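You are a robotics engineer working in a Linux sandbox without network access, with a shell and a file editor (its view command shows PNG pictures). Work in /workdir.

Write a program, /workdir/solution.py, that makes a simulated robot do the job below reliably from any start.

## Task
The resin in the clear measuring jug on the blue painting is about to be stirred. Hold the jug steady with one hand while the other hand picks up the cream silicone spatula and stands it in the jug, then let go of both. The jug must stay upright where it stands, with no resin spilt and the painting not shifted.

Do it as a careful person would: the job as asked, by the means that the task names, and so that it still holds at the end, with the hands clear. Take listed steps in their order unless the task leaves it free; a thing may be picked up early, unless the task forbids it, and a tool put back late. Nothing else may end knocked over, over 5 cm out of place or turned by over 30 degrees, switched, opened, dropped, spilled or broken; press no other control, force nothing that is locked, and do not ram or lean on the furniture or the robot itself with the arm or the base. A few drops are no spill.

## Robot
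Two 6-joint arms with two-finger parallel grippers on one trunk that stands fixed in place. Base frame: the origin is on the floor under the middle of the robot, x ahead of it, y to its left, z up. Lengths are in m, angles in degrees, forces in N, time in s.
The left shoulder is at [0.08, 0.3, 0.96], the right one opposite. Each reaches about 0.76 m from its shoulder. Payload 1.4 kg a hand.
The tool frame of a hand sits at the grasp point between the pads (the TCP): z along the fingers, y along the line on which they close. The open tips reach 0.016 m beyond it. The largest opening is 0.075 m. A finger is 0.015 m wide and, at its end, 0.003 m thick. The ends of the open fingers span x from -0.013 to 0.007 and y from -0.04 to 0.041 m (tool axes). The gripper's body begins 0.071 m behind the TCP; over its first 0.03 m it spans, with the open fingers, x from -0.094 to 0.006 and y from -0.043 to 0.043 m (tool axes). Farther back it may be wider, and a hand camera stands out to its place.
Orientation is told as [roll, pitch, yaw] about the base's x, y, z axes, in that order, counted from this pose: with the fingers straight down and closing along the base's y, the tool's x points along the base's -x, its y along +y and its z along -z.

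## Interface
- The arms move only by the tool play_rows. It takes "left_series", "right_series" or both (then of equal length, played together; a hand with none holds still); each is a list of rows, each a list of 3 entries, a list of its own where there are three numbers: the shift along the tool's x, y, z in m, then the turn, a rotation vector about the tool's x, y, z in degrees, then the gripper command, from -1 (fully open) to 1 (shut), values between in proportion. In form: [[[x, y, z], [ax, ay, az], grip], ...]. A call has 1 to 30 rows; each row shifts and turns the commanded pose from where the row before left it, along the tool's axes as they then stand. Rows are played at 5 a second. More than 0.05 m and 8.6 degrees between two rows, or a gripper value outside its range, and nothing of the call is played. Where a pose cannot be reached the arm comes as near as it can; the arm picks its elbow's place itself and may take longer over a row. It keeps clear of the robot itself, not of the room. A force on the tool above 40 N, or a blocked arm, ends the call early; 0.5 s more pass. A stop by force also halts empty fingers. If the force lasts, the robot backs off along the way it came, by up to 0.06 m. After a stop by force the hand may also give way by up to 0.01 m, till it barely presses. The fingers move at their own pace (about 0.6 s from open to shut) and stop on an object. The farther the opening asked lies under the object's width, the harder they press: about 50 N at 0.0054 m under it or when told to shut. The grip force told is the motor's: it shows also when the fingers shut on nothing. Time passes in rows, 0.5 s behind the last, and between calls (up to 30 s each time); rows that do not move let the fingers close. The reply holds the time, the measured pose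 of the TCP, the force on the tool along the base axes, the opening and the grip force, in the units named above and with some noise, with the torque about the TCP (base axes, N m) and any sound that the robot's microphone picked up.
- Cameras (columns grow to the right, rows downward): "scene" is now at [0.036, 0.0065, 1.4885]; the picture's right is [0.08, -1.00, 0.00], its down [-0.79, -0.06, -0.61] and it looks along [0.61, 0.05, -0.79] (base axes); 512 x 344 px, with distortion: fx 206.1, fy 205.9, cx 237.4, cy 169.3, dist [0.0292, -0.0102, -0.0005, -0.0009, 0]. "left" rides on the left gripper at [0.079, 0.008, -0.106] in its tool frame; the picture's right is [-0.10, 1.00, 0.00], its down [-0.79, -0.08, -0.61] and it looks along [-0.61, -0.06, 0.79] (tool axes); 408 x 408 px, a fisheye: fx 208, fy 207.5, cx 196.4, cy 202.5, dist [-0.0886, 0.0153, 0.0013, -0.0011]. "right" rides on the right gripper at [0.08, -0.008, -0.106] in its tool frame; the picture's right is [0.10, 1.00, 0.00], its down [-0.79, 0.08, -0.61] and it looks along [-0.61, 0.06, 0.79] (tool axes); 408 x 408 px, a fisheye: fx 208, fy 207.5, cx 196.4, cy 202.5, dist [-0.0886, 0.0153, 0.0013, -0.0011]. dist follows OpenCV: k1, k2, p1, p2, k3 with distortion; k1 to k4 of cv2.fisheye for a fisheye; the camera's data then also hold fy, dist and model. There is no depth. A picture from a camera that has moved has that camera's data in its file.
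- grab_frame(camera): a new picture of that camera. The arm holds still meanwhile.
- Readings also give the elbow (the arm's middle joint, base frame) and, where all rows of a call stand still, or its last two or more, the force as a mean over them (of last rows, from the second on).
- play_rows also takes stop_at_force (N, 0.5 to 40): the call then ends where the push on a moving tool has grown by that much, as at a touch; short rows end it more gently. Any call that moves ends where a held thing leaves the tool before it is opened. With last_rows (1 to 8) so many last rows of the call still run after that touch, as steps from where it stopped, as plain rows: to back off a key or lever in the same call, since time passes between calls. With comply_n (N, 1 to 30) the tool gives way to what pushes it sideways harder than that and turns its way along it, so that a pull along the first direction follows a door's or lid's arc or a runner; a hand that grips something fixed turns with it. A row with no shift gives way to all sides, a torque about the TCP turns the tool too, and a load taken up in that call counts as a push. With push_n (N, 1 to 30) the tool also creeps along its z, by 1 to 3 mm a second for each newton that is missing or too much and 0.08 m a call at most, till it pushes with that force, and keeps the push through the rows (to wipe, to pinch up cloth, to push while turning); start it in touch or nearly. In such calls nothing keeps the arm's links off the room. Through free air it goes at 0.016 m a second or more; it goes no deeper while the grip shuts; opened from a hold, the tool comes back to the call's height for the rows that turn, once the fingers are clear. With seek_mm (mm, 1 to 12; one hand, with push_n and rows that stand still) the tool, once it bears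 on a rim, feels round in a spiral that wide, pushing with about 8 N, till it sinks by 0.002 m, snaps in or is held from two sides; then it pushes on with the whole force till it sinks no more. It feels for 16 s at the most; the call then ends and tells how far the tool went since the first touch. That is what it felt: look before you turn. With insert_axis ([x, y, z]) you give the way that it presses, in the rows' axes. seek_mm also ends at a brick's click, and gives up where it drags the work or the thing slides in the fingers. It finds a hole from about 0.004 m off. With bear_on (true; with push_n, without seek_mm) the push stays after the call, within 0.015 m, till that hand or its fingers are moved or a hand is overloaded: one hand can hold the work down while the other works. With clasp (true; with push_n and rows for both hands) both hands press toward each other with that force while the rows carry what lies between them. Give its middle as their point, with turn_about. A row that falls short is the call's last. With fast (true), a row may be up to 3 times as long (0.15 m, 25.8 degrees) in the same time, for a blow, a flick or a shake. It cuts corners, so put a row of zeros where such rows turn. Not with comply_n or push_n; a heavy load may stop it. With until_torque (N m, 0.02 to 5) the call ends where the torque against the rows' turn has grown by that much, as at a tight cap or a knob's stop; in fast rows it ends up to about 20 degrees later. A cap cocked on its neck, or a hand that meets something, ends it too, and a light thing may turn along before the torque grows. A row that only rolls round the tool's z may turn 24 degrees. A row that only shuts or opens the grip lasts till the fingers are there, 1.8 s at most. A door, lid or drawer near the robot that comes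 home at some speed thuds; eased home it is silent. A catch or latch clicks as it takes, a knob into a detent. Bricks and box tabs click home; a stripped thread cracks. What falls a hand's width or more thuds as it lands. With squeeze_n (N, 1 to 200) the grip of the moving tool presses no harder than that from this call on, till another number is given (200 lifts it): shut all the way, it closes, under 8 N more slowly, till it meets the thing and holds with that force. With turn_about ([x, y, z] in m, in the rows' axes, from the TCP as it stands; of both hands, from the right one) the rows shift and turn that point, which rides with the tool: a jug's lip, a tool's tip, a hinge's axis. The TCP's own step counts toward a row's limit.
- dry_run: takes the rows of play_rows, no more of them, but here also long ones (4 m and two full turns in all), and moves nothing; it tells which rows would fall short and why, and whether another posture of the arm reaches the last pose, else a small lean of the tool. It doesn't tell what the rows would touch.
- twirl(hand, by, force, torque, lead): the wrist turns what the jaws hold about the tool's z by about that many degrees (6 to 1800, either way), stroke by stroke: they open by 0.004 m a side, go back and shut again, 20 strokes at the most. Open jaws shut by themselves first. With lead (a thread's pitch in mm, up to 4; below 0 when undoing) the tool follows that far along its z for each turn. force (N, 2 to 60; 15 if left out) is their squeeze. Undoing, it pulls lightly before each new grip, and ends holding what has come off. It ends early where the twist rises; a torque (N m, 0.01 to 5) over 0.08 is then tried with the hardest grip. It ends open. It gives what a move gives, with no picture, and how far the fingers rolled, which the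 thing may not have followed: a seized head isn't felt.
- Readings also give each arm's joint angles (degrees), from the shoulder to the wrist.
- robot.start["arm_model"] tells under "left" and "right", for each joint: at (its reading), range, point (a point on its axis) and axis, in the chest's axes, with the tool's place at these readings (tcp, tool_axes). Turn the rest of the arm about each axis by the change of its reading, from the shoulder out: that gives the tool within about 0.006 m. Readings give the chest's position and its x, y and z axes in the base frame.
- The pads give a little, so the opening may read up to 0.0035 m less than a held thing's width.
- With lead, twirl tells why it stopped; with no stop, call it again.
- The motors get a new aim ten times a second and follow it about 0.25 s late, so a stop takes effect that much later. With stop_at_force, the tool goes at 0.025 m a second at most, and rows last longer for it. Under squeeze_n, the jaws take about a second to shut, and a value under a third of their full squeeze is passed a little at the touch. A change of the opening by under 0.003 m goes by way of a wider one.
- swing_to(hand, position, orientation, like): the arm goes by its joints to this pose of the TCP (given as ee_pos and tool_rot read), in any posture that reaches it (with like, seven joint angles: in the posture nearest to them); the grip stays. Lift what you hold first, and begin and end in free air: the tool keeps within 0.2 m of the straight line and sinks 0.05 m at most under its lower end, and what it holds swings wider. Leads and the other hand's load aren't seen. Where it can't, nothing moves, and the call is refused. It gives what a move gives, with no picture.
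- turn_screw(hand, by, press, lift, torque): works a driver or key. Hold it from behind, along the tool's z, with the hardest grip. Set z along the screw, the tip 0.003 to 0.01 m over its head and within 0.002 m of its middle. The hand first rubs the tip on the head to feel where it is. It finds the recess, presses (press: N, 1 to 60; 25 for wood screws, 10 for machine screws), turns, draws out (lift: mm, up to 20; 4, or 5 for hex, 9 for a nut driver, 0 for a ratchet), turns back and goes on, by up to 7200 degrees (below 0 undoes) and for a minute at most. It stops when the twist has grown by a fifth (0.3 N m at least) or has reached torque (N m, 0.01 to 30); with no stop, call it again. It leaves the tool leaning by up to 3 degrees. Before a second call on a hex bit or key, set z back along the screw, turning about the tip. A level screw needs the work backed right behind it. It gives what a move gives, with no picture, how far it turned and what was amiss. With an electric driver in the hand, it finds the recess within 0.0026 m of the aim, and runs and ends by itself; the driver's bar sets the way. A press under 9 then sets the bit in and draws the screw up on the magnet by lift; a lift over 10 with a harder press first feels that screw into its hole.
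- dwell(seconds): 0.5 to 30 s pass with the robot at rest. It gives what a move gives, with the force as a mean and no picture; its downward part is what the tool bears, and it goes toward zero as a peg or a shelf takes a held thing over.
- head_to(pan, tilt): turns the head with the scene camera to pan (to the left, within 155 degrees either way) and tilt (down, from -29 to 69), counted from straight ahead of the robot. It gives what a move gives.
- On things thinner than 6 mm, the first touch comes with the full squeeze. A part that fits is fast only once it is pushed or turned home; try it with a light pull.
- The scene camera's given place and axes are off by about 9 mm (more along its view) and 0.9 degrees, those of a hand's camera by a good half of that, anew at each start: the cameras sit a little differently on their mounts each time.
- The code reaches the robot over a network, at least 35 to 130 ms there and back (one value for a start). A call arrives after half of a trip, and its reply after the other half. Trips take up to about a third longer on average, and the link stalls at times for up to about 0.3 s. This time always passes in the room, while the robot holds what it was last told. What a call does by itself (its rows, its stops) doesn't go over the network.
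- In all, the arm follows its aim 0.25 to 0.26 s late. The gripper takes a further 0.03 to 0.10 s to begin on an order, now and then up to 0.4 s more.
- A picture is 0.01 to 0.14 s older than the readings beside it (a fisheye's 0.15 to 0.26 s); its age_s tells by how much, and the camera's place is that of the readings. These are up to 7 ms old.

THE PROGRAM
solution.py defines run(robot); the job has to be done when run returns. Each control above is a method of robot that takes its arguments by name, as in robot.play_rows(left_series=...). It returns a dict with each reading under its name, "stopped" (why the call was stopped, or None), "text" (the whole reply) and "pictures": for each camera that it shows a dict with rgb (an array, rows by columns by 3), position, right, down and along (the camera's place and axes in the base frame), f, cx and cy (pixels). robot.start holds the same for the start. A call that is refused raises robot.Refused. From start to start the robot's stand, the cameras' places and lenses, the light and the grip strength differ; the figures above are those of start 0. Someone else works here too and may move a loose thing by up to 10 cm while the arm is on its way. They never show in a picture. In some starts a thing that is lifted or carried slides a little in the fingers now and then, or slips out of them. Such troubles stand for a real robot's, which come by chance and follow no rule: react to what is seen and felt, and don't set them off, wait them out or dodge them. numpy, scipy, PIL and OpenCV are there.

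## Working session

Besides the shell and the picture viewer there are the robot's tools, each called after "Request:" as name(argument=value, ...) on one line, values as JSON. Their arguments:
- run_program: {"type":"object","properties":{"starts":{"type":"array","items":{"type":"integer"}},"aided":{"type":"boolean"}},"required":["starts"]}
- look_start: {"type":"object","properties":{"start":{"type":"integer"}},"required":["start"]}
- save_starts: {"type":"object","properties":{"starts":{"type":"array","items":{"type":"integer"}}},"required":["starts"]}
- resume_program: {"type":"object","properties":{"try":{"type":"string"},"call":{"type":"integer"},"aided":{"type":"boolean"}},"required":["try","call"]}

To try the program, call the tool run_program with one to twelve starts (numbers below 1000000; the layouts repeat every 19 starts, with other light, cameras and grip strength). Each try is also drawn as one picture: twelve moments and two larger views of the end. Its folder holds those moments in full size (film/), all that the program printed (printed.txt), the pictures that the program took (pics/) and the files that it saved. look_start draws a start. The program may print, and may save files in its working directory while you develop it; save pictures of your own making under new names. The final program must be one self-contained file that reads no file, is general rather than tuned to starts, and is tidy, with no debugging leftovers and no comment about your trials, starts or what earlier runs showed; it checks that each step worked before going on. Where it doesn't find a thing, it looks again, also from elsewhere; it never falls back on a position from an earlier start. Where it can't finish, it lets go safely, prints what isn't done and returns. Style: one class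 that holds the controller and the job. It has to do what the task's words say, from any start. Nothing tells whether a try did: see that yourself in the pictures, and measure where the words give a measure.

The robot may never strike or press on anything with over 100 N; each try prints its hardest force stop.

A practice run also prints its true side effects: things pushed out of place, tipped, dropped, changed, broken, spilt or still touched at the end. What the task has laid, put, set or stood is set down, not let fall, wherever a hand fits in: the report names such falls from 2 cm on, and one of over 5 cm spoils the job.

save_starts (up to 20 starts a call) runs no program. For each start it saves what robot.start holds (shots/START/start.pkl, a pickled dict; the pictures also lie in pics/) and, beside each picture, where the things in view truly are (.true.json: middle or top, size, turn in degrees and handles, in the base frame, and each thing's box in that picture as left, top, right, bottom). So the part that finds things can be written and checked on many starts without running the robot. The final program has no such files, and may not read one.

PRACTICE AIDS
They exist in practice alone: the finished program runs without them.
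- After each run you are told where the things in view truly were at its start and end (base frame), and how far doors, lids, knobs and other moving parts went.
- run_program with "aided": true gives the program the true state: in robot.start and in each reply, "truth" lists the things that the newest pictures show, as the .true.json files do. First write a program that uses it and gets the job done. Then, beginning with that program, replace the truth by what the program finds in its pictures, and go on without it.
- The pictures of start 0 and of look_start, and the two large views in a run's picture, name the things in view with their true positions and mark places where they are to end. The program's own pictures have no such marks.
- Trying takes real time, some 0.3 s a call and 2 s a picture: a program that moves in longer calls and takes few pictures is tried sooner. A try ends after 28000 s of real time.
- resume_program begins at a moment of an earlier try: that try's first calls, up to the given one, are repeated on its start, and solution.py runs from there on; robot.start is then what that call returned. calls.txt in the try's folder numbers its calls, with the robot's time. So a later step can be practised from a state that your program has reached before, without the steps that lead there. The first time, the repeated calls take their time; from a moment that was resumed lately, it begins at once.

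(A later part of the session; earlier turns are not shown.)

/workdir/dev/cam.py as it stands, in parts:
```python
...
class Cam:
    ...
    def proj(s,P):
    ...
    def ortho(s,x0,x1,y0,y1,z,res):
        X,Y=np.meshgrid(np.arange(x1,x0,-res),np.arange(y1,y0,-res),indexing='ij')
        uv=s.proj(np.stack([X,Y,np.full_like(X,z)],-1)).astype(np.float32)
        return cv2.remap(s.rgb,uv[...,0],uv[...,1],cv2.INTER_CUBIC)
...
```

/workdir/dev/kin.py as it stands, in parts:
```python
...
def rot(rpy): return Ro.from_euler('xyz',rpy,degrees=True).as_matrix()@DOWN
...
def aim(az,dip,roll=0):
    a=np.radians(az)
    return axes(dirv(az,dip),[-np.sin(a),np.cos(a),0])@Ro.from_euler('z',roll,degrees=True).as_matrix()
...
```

View /workdir/dev/a.png

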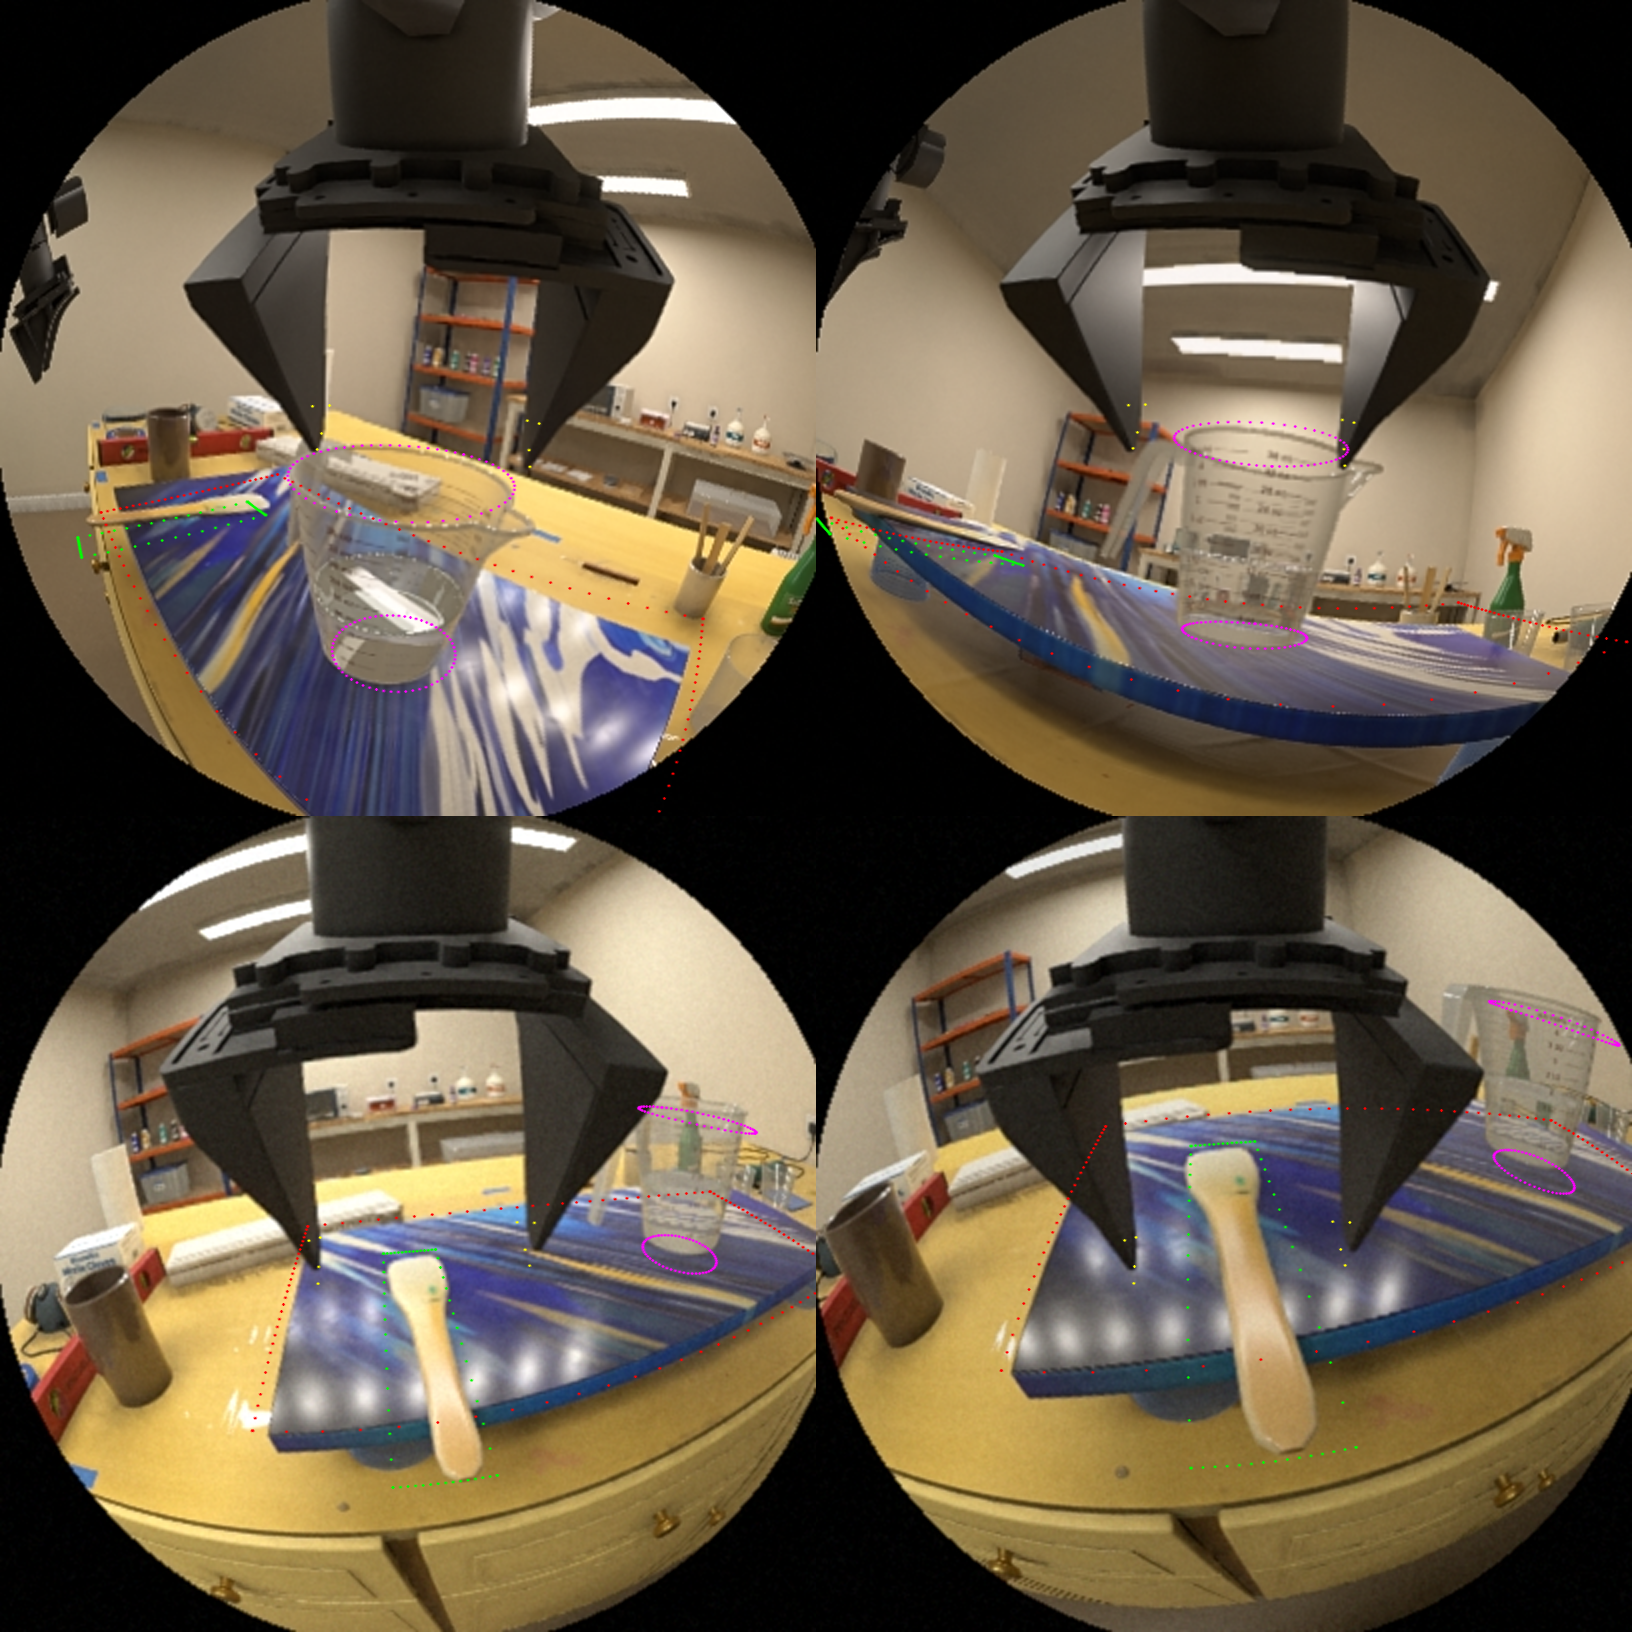

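```bash
cd /workdir; cat > dev/base.py <<'EOF'
import sys; sys.path.insert(0,'/workdir/dev')
import numpy as np, pickle
from scipy.spatial.transform import Rotation as Ro
from kin import *
np.set_printoptions(precision=4,suppress=True,linewidth=150)
class B:
    def __init__(s,robot):
        s.r=robot; s.st=robot.start; s.grip={'left':-1,'right':-1}; s.log=[]; s.truth={}
        s.note(robot.start)
    def note(s,r):
        for t in r.get('truth') or []: s.truth[t['name']]=t
    def pose(s,h): return np.array(s.st[h+'_ee_pos']), rot(s.st[h+'_tool_rot'])
    def q(s,h): return np.array(s.st[h+'_joint angles'])
    def play(s,h,poses,**kw):
        p,R=s.pose(h); out=[]
        for p2,R2 in poses:
            out.append([(R.T@(p2-p)).tolist(), np.degrees(Ro.from_matrix(R.T@R2).as_rotvec()).tolist(), s.grip[h]])
            p,R=p2,R2
        for i in range(0,len(out),30):
            s.st=s.r.play_rows(**{h+'_series':out[i:i+30]},**kw)
            if s.st['stopped']: break
        for l in s.st['text'].split('\n'):
            if 'reach' in l or 'sound' in l or 'left the' in l: print('   !',l)
    def line(s,h,p2,R2,step=0.03,astep=7):
        p,R=s.pose(h); p2=np.array(p2,float); rv=Ro.from_matrix(R2@R.T).as_rotvec()
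        n=max(1,int(np.ceil(max(np.linalg.norm(p2-p)/step,np.degrees(np.linalg.norm(rv))/astep))))
        return [(p+(p2-p)*k/n, Ro.from_rotvec(rv*k/n).as_matrix()@R) for k in range(1,n+1)]
    def go(s,h,p2,R2,step=0.03,astep=7,fix=0,tol=0.001,**kw):
        for k in range(fix+1):
            s.play(h,s.line(h,p2,R2,step,astep),**kw)
            p,R=s.pose(h)
            print(h,'go' if k==0 else '  ',np.array(p2),'err',((p-p2)*1000).round(1),np.degrees(Ro.from_matrix(R@R2.T).as_rotvec()).round(1),'q',s.q(h).round(0),'F',s.st[h+'_wrist_force'],'w',s.st[h+'_grip_width'],'stop',s.st['stopped'],'t',s.st['time'])
            if np.linalg.norm(p-p2)<tol or s.st['stopped']: break
    def jaw(s,h,w,n=3,**kw):
        s.grip[h]=float(np.clip(1-2*w/0.075,-1,1)); s.play(h,[s.pose(h)]*n,**kw)
        print(h,'jaw',w,kw,'->',s.st[h+'_grip_width'],s.st[h+'_finger_force'],'F',s.st[h+'_wrist_force'],s.st['stopped'])
    def snap(s,cam):
        r=s.r.grab_frame(camera=cam); s.note(r)
        s.log.append((cam,r['pictures'][cam],{k:v for k,v in s.st.items() if k!='pictures'},r.get('truth')))
        pickle.dump(s.log,open('log.pkl','wb'))
        return r
    def show(s,n='silicone spatula'):
        t=s.truth[n]; print('   >>',n,t['centre'],'yaw',t['yaw'],'tilt',t['tilt'],t['foot_top_z'])
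EOF
cat > solution.py <<'EOF'
import sys; sys.path.insert(0,'/workdir/dev')
from base import *
def run(robot):
    b=B(robot)
    for h in ('left','right'):
        p,R=b.pose(h)
        b.go(h,p+[-0.02,0,0.12],R)
    b.go('left',[0.33,0.28,1.08],aim(0,50))
    b.go('right',[0.33,-0.28,1.08],aim(0,50))
    b.st=robot.head_to(pan=0,tilt=45)
    b.go('left',[0.42,0.10,1.08],aim(0,40),fix=4)
    b.go('right',[0.40,-0.03,1.16],aim(75,30),fix=4); b.snap('right'); b.snap('scene'); b.snap('left')
    b.jaw('left',0.0); b.snap('right'); b.snap('left')
    b.jaw('left',0.05); b.snap('left')
    b.go('right',[0.45,-0.06,1.13],aim(70,35))
    b.snap('scene'); c=np.array(b.truth['silicone spatula']['centre'])
    g=c+[-0.122+0.025,0,0.003]
    R=aim(0,50)
    b.go('left',g+[-0.02,0,0.04],R,fix=2)
    b.snap('left')
    b.go('left',g,R,fix=4,step=0.01)
    b.snap('left'); b.snap('right')
    b.jaw('left',0,squeeze_n=4); b.snap('left'); b.snap('right'); b.show()
    b.go('left',g+[0.0,0,0.05],R,step=0.015); b.snap('right'); b.show()
    b.jaw('left',0,squeeze_n=2); b.snap('right'); b.show()
    b.jaw('left',0,squeeze_n=1); b.snap('right'); b.show()
    b.go('left',g+[0.04,0,0.14],aim(0,30),step=0.015); b.snap('right'); b.show(); b.snap('left')
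    b.go('left',g+[0.10,0,0.22],aim(0,10),step=0.015); b.snap('right'); b.show(); b.snap('left')
    b.go('left',g+[0.10,0,0.27],aim(0,0),step=0.015); b.snap('right'); b.show(); b.snap('left')
    b.jaw('left',0,squeeze_n=30); b.snap('right'); b.show(); b.snap('scene')
EOF
```

```text
(no output)
```

Request:
run_program(starts=[0], aided=true)

```text
start 0: the program ran to its end; ended at 49 s after 54 calls; force stops 0; side effects: none; picture: runs/003_start0/film.png
truly, at the start (base frame, m): measuring jug middle [0.591, -0.059, 1.009], turned -89.0 degrees; silicone spatula middle [0.518, 0.2, 0.942], turned -90.0 degrees; jug top [0.591, -0.076, 0.942], turned -89.0 degrees; stand cup middle [0.499, -0.273, 0.89], turned -70.0 degrees; stand cup middle [0.502, 0.239, 0.89], turned -50.0 degrees; notched spreader middle [0.521, -0.446, 0.861], turned -98.0 degrees; stoneware spatula pot middle [0.58, 0.52, 0.923], turned -90.0 degrees; second drawer middle [0.59, 0.432, 0.72], slid to 0.0 (shut 0.0, open 0.36); mixing cup middle [0.5, -0.6, 0.906], turned -90.0 degrees; fourth drawer middle [0.588, -0.45, 0.719], slid to 0.0 (shut 0.0, open 0.36); pour painting middle [0.602, 0.004, 0.929], turned -88.0 degrees; third drawer middle [0.588, 0.012, 0.719], slid to 0.0 (shut 0.0, open 0.36)
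truly, at the end (base frame, m): measuring jug middle [0.591, -0.059, 1.009], turned -89.0 degrees; silicone spatula middle [0.663, 0.206, 0.942], turned -89.0 degrees; jug top [0.591, -0.076, 0.942], turned -89.0 degrees; pour painting middle [0.602, 0.004, 0.929], turned -88.0 degrees; stand cup middle [0.499, -0.273, 0.89], turned -70.0 degrees; third drawer middle [0.588, 0.012, 0.719], slid to 0.0 (shut 0.0, open 0.36); stoneware spatula pot middle [0.58, 0.52, 0.923], turned -90.0 degrees
truly, parts that move: second drawer slides from 0 (shut) to 360 (open) mm: 0 at the start, 0 to 0 on the way, 0 at the end; fourth drawer slides from 0 (shut) to 360 (open) mm: 0 at the start, 0 to 0 on the way, 0 at the end; third drawer slides from 0 (shut) to 360 (open) mm: 0 at the start, 0 to 0 on the way, 0 at the end
.2
left    [0.421 0.2   0.945] err [ 0.5 -1.  -1.6] [-0.2  0.  -0.2] q [ 19.  -1.   0. 120.  22. 102.  15.] F [-1.1, -0.3, 0.4] w 0.0499 stop None t 29.1
left    [0.421 0.2   0.945] err [ 0.4 -0.9 -1.5] [-0.2  0.  -0.2] q [ 19.  -1.   0. 120.  22. 102.  15.] F [0.8, -0.3, -1.9] w 0.0499 stop None t 29.9
left    [0.421 0.2   0.945] err [-0.9  1.  -2.4] [0.2 0.4 0.1] q [ 19.  -1.   0. 120.  23. 102.  15.] F [-2.4, 0.4, -0.8] w 0.0499 stop None t 30.8
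left    [0.421 0.2   0.945] err [-1.3  1.  -2.4] [ 0.2  0.5 -0. ] q [ 19.  -1.   0. 120.  23. 102.  15.] F [-2.7, 1.4, -2.5] w 0.0499 stop None t 31.6
left jaw 0 {'squeeze_n': 4} -> 0.0234 7.0 F [-1.9, 0.3, 0.8] None
   >> silicone spatula [0.518, 0.2, 0.942] yaw -90.0 tilt 90 [0.938, 0.947]
left go [0.421 0.2   0.995] err [-2.7  0.8 -7.9] [ 0.4  1.4 -0.2] q [ 19.  -2.   0. 110.  35. 102.  15.] F [-1.0, 0.6, -4.6] w 0.0229 stop None t 36.6
   >> silicone spatula [0.514, 0.2, 0.967] yaw -92.0 tilt 78 [0.935, 0.999]
left jaw 0 {'squeeze_n': 2} -> 0.0229 4.9 F [-0.2, 0.3, -3.4] None
   >> silicone spatula [0.514, 0.2, 0.967] yaw -92.0 tilt 77 [0.935, 0.999]
left jaw 0 {'squeeze_n': 1} -> 0.0229 4.6 F [2.0, -0.2, -0.4] None
   >> silicone spatula [0.514, 0.2, 0.968] yaw -92.0 tilt 77 [0.935, 1.001]
left go [0.461 0.2   1.085] err [-0.7  0.3 -0.9] [-0.3  0.7  0.1] q [ 20.  -8.   0. 106.  24. 107.  11.] F [0.2, 0.7, -1.7] w 0.0229 stop None t 42.8
   >> silicone spatula [0.534, 0.203, 1.027] yaw -90.0 tilt 45 [0.936, 1.117]
left go [0.521 0.2   1.165] err [-4.3 -1.5  3.6] [ 0.3 -0.4 -0. ] q [ 19.  -6.   0. 103.   3. 108.   3.] F [-5.9, 1.4, -5.8] w 0.0229 stop None t 45.1
   >> silicone spatula [0.535, 0.201, 1.087] yaw -89.0 tilt 5 [0.964, 1.21]
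   ! stopped in row 4 (left hand): the held thing left the tool; the commanded pose is now the measured one
left go [0.521 0.2   1.215] err [ 4.2 -1.6 -5.3] [-0.1  0.3 -0.1] q [ 19.  -6.   0. 102.  -6. 108.   0.] F [1.9, -1.2, 1.8] w 0.0125 stop stopped in row 4 (left hand): the held thing left the tool; the commanded pose is now the measured one t 47.4
   >> silicone spatula [0.663, 0.206, 0.942] yaw -89.0 tilt 90 [0.938, 0.947]
   ! stopped in row 1 (left hand): the held thing left the tool; the commanded pose is now the measured one
left jaw 0 {'squeeze_n': 30} -> 0.0008 0.0 F [0.1, -1.2, -0.1] stopped in row 1 (left hand): the held thing left the tool; the commanded pose is now the measured one
   >> silicone spatula [0.663, 0.206, 0.942] yaw -89.0 tilt 90 [0.938, 0.947]
```

```bash
cd /workdir; head -36 runs/003_start0/printed.txt; cat > dev/sheet.py <<'EOF'
import sys,pickle,cv2,numpy as np
log=pickle.load(open(sys.argv[1]+'/log.pkl','rb')); sc=float(sys.argv[2]); nc=int(sys.argv[3])
idx=[int(a) for a in sys.argv[4:]] or range(len(log))
ims=[]
for i in idx:
    c,p=log[i][:2]; im=p['rgb'][...,::-1]
    im=im[::-1,::-1] if c!='scene' else cv2.resize(im[20:272,110:362],(408,408))
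    im=cv2.resize(im,None,fx=sc,fy=sc,interpolation=cv2.INTER_CUBIC); cv2.putText(im,f'{i} {c}',(3,18),0,.6,(0,255,255),2); ims.append(im)
while len(ims)%nc: ims.append(ims[0]*0)
cv2.imwrite('/workdir/dev/a.png',np.vstack([np.hstack(ims[i:i+nc]) for i in range(0,len(ims),nc)]))
EOF
python3 dev/sheet.py runs/003_start0 1.2 3 0 3 4 8 9 10 11 15 16
```

```text
left go [0.2863 0.3001 1.0048] err [ 0.8 -0.1 -3.1] [ 0.   0.6 -0.1] q [  0.   0.   0. 100.  81.  90.  -0.] F [-0.4, -0.3, -1.7] w 0.0749 stop None t 1.6
right go [ 0.2864 -0.3002  1.0046] err [-1.3  0.1 -3.1] [-0.   0.8  0.1] q [  0.  -0.   0. 100.  81.  90.  -0.] F [-2.8, 0.4, -3.3] w 0.0749 stop None t 3.2
left go [0.33 0.28 1.08] err [-0.7  1.7  3.4] [-0.2 -0.4 -0. ] q [  5. -24.   0. 106.  58.  93.   4.] F [1.3, 1.0, 3.0] w 0.0749 stop None t 5.1
right go [ 0.33 -0.28  1.08] err [-0.1 -0.1  4.4] [ 0.2 -0.3 -0.1] q [  6. -23.   0. 105.  58.  94.   4.] F [3.4, -1.8, 3.5] w 0.0749 stop None t 7.1
left go [0.42 0.1  1.08] err [-3.1  1.6 -2.5] [ 0.4  0.3 -0.3] q [ 38.   2.   0.  91.  44. 118.  26.] F [-0.6, 2.5, -2.8] w 0.0749 stop None t 10.4
left    [0.42 0.1  1.08] err [-0.2 -1.2  1.4] [-0.1 -0.4 -0.1] q [ 38.   2.   0.  90.  44. 118.  26.] F [-3.7, 5.4, -4.3] w 0.0749 stop None t 11.3
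left    [0.42 0.1  1.08] err [ 0.3 -1.4  1.1] [-0.2 -0.4  0.1] q [ 38.   2.   0.  90.  44. 118.  26.] F [-0.6, 1.6, -0.4] w 0.0749 stop None t 12.1
left    [0.42 0.1  1.08] err [0.7 0.  0.7] [-0.1 -0.1  0.3] q [ 38.   2.   0.  90.  45. 118.  27.] F [-2.4, 1.4, -1.9] w 0.0749 stop None t 12.9
right go [ 0.4  -0.03  1.16] err [ 2.6 -5.4 -0.5] [-0.  -0.6 -0.9] q [ 26.   8.   0.  70.  52.  50. -30.] F [-4.7, -1.6, -6.1] w 0.0749 stop None t 16.0
right    [ 0.4  -0.03  1.16] err [-0.1  1.9  0.3] [-0.1 -0.2  0.3] q [ 26.   9.   0.  69.  53.  50. -30.] F [-3.3, -2.8, -5.5] w 0.0749 stop None t 16.8
right    [ 0.4  -0.03  1.16] err [-0.1  1.7  0.3] [-0.  -0.1  0.1] q [ 26.   9.   0.  69.  53.  50. -30.] F [0.4, -0.2, -0.3] w 0.0749 stop None t 17.6
right    [ 0.4  -0.03  1.16] err [0.4 0.8 0.2] [-0.  -0.1  0.1] q [ 26.   9.   0.  69.  53.  50. -30.] F [0.3, -0.5, 0.0] w 0.0749 stop None t 18.5
left jaw 0.0 {} -> 0.0 34.4 F [-2.3, 1.6, -1.4] None
left jaw 0.05 {} -> 0.0499 0.0 F [0.6, -0.8, 0.8] None
right go [ 0.45 -0.06  1.13] err [-3.6  0.6  0.1] [0.6 0.7 0.5] q [ 21.  16.   0.  64.  57.  51. -33.] F [-7.1, -0.3, -6.4] w 0.0749 stop None t 23.8
left go [0.401 0.2   0.985] err [ 0.8  1.2 -0.6] [0.2 0.7 0.4] q [ 20.  -6.   0. 115.  34. 103.  16.] F [4.2, -2.0, 3.5] w 0.0499 stop None t 25.6
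left    [0.401 0.2   0.985] err [-0.4  0.8 -0.3] [0.2 0.3 0.2] q [ 20.  -7.   0. 116.  33. 103.  16.] F [2.9, -1.8, 1.3] w 0.0499 stop None t 26.5
left go [0.421 0.2   0.945] err [ 1.2 -2.4  6.2] [-0.2 -1.4 -0.2] q [ 20.  -2.   0. 120.  22. 102.  15.] F [0.3, -1.5, 2.0] w 0.0499 stop None t 28.2
left    [0.421 0.2   0.945] err [ 0.5 -1.  -1.6] [-0.2  0.  -0.2] q [ 19.  -1.   0. 120.  22. 102.  15.] F [-1.1, -0.3, 0.4] w 0.0499 stop None t 29.1
left    [0.421 0.2   0.945] err [ 0.4 -0.9 -1.5] [-0.2  0.  -0.2] q [ 19.  -1.   0. 120.  22. 102.  15.] F [0.8, -0.3, -1.9] w 0.0499 stop None t 29.9
left    [0.421 0.2   0.945] err [-0.9  1.  -2.4] [0.2 0.4 0.1] q [ 19.  -1.   0. 120.  23. 102.  15.] F [-2.4, 0.4, -0.8] w 0.0499 stop None t 30.8
left    [0.421 0.2   0.945] err [-1.3  1.  -2.4] [ 0.2  0.5 -0. ] q [ 19.  -1.   0. 120.  23. 102.  15.] F [-2.7, 1.4, -2.5] w 0.0499 stop None t 31.6
left jaw 0 {'squeeze_n': 4} -> 0.0234 7.0 F [-1.9, 0.3, 0.8] None
   >> silicone spatula [0.518, 0.2, 0.942] yaw -90.0 tilt 90 [0.938, 0.947]
left go [0.421 0.2   0.995] err [-2.7  0.8 -7.9] [ 0.4  1.4 -0.2] q [ 19.  -2.   0. 110.  35. 102.  15.] F [-1.0, 0.6, -4.6] w 0.0229 stop None t 36.6
   >> silicone spatula [0.514, 0.2, 0.967] yaw -92.0 tilt 78 [0.935, 0.999]
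left jaw 0 {'squeeze_n': 2} -> 0.0229 4.9 F [-0.2, 0.3, -3.4] None
   >> silicone spatula [0.514, 0.2, 0.967] yaw -92.0 tilt 77 [0.935, 0.999]
left jaw 0 {'squeeze_n': 1} -> 0.0229 4.6 F [2.0, -0.2, -0.4] None
   >> silicone spatula [0.514, 0.2, 0.968] yaw -92.0 tilt 77 [0.935, 1.001]
left go [0.461 0.2   1.085] err [-0.7  0.3 -0.9] [-0.3  0.7  0.1] q [ 20.  -8.   0. 106.  24. 107.  11.] F [0.2, 0.7, -1.7] w 0.0229 stop None t 42.8
   >> silicone spatula [0.534, 0.203, 1.027] yaw -90.0 tilt 45 [0.936, 1.117]
left go [0.521 0.2   1.165] err [-4.3 -1.5  3.6] [ 0.3 -0.4 -0. ] q [ 19.  -6.   0. 103.   3. 108.   3.] F [-5.9, 1.4, -5.8] w 0.0229 stop None t 45.1
   >> silicone spatula [0.535, 0.201, 1.087] yaw -89.0 tilt 5 [0.964, 1.21]
   ! stopped in row 4 (left hand): the held thing left the tool; the commanded pose is now the measured one
left go [0.521 0.2   1.215] err [ 4.2 -1.6 -5.3] [-0.1  0.3 -0.1] q [ 19.  -6.   0. 102.  -6. 108.   0.] F [1.9, -1.2, 1.8] w 0.0125 stop stopped in row 4 (left hand): the held thing left the tool; the commanded pose is now the measured one t 47.4
```

View /workdir/dev/a.png

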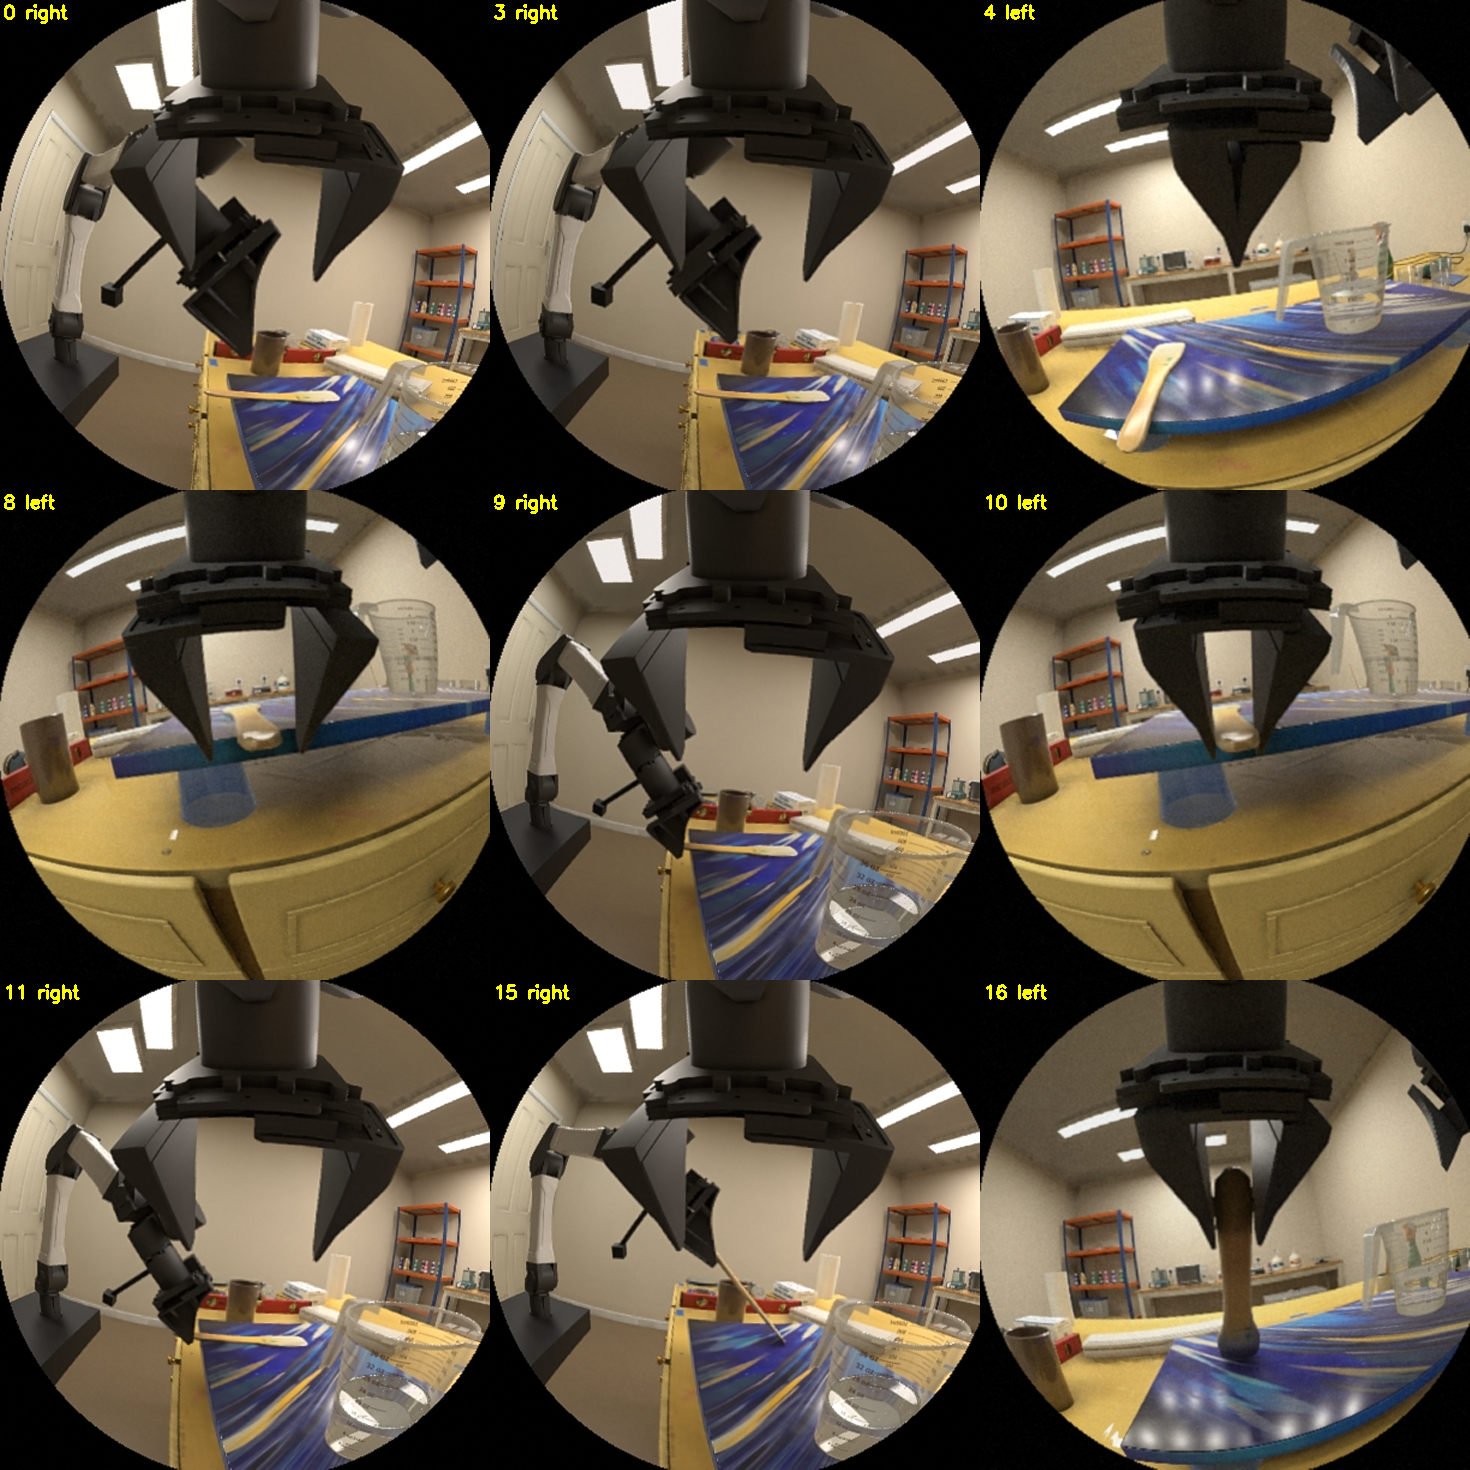

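```bash
cd /workdir; cat > dev/t5.py <<'EOF'
import sys; sys.path.insert(0,'dev')
from kin import *; from cam import *
log=pickle.load(open('runs/002_start0/log.pkl','rb'))
ims=[]
for i in (7,8):
    cam=Cam(log[i][1]); im=cam.ortho(0.37,0.67,0.16,0.24,0.945,0.00025)[...,::-1].copy()
    for k in range(0,im.shape[0],40): cv2.line(im,(0,k),(12 if k%200 else 30,k),(0,255,0),1)
    for k in range(0,im.shape[1],40): cv2.line(im,(k,0),(k,12),(0,255,0),1)
    ims.append(im)
log=pickle.load(open('runs/003_start0/log.pkl','rb'))
c,p,st,_=log[3]; cam=Cam(p); t=np.array(st['left_ee_pos']); R=rot(st['left_tool_rot'])
Z,X=np.meshgrid(np.arange(-.16,.04,.00033),np.arange(-.12,.12,.00033))
uv=cam.proj(t+X[...,None]*R[:,0]+Z[...,None]*R[:,2]).astype(np.float32)
im=cv2.remap(cam.rgb,uv[...,0],uv[...,1],cv2.INTER_CUBIC)[...,::-1]; im=(255*(im/255.)**.5).astype(np.uint8).copy()
for x in np.arange(-.12,.12,.02):
    for z in np.arange(-.16,.04,.02): cv2.circle(im,(int((z+.16)/.00033),int((x+.12)/.00033)),4 if abs(x)+abs(z)<1e-6 else 1,(0,0,255),-1)
im=np.vstack([im,np.zeros((ims[0].shape[0]-im.shape[0],im.shape[1],3),np.uint8)])
cv2.imwrite('dev/b.png',np.hstack(ims+[im]))
EOF
python3 dev/t5.py
cat > solution.py <<'EOF'
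import sys; sys.path.insert(0,'/workdir/dev')
from base import *
def run(robot):
    b=B(robot)
    for h in ('left','right'):
        p,R=b.pose(h)
        b.go(h,p+[-0.02,0,0.12],R)
    b.go('left',[0.33,0.28,1.08],aim(0,50))
    b.go('right',[0.33,-0.28,1.08],aim(0,50))
    b.st=robot.head_to(pan=0,tilt=45)
    b.snap('scene'); b.show(); b.show('measuring jug')
    j=np.array(b.truth['jug']['top'])
    b.go('right',[j[0]-0.02,j[1]-0.07,1.13],aim(30,30)); b.snap('right'); b.show('measuring jug')
    b.jaw('left',0.055)
    R=aim(0,50)
    for k in range(2):
        b.snap('scene'); b.show(); c=np.array(b.truth['silicone spatula']['centre'])
        a=np.radians(b.truth['silicone spatula']['yaw']+90); u=np.array([np.cos(a),np.sin(a),0]); R=aim(np.degrees(a),50)
        g=c+u*(-0.122+0.028)+[0,0,0.003]
        b.go('left',g+[-0.02,0,0.04],R,fix=1)
    b.go('left',g,R,fix=2,step=0.01)
    b.snap('left')
    b.jaw('left',0,squeeze_n=8); b.snap('left'); b.show()
    b.go('left',g+[0.0,0,0.05],R,step=0.015); b.snap('left'); b.show()
    b.go('left',g+[0.04,0,0.14],aim(0,30),step=0.015); b.snap('left'); b.show()
    b.go('left',g+[0.10,0,0.25],aim(0,0),step=0.015); b.snap('left'); b.show()
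    for n in (6,4,3):
        b.jaw('left',0,squeeze_n=n); b.snap('left'); b.show()
    for n in (15,30,200):
        b.jaw('left',0,squeeze_n=n)
        b.go('left',g+[0.10,0,0.25],aim(0,-40),step=0.015); b.snap('left'); b.show()
        b.st=robot.dwell(seconds=5); b.snap('left'); b.show()
        b.go('left',g+[0.10,0,0.25],aim(0,0),step=0.015); b.snap('left'); b.show()
EOF
```

```text
(no output)
```

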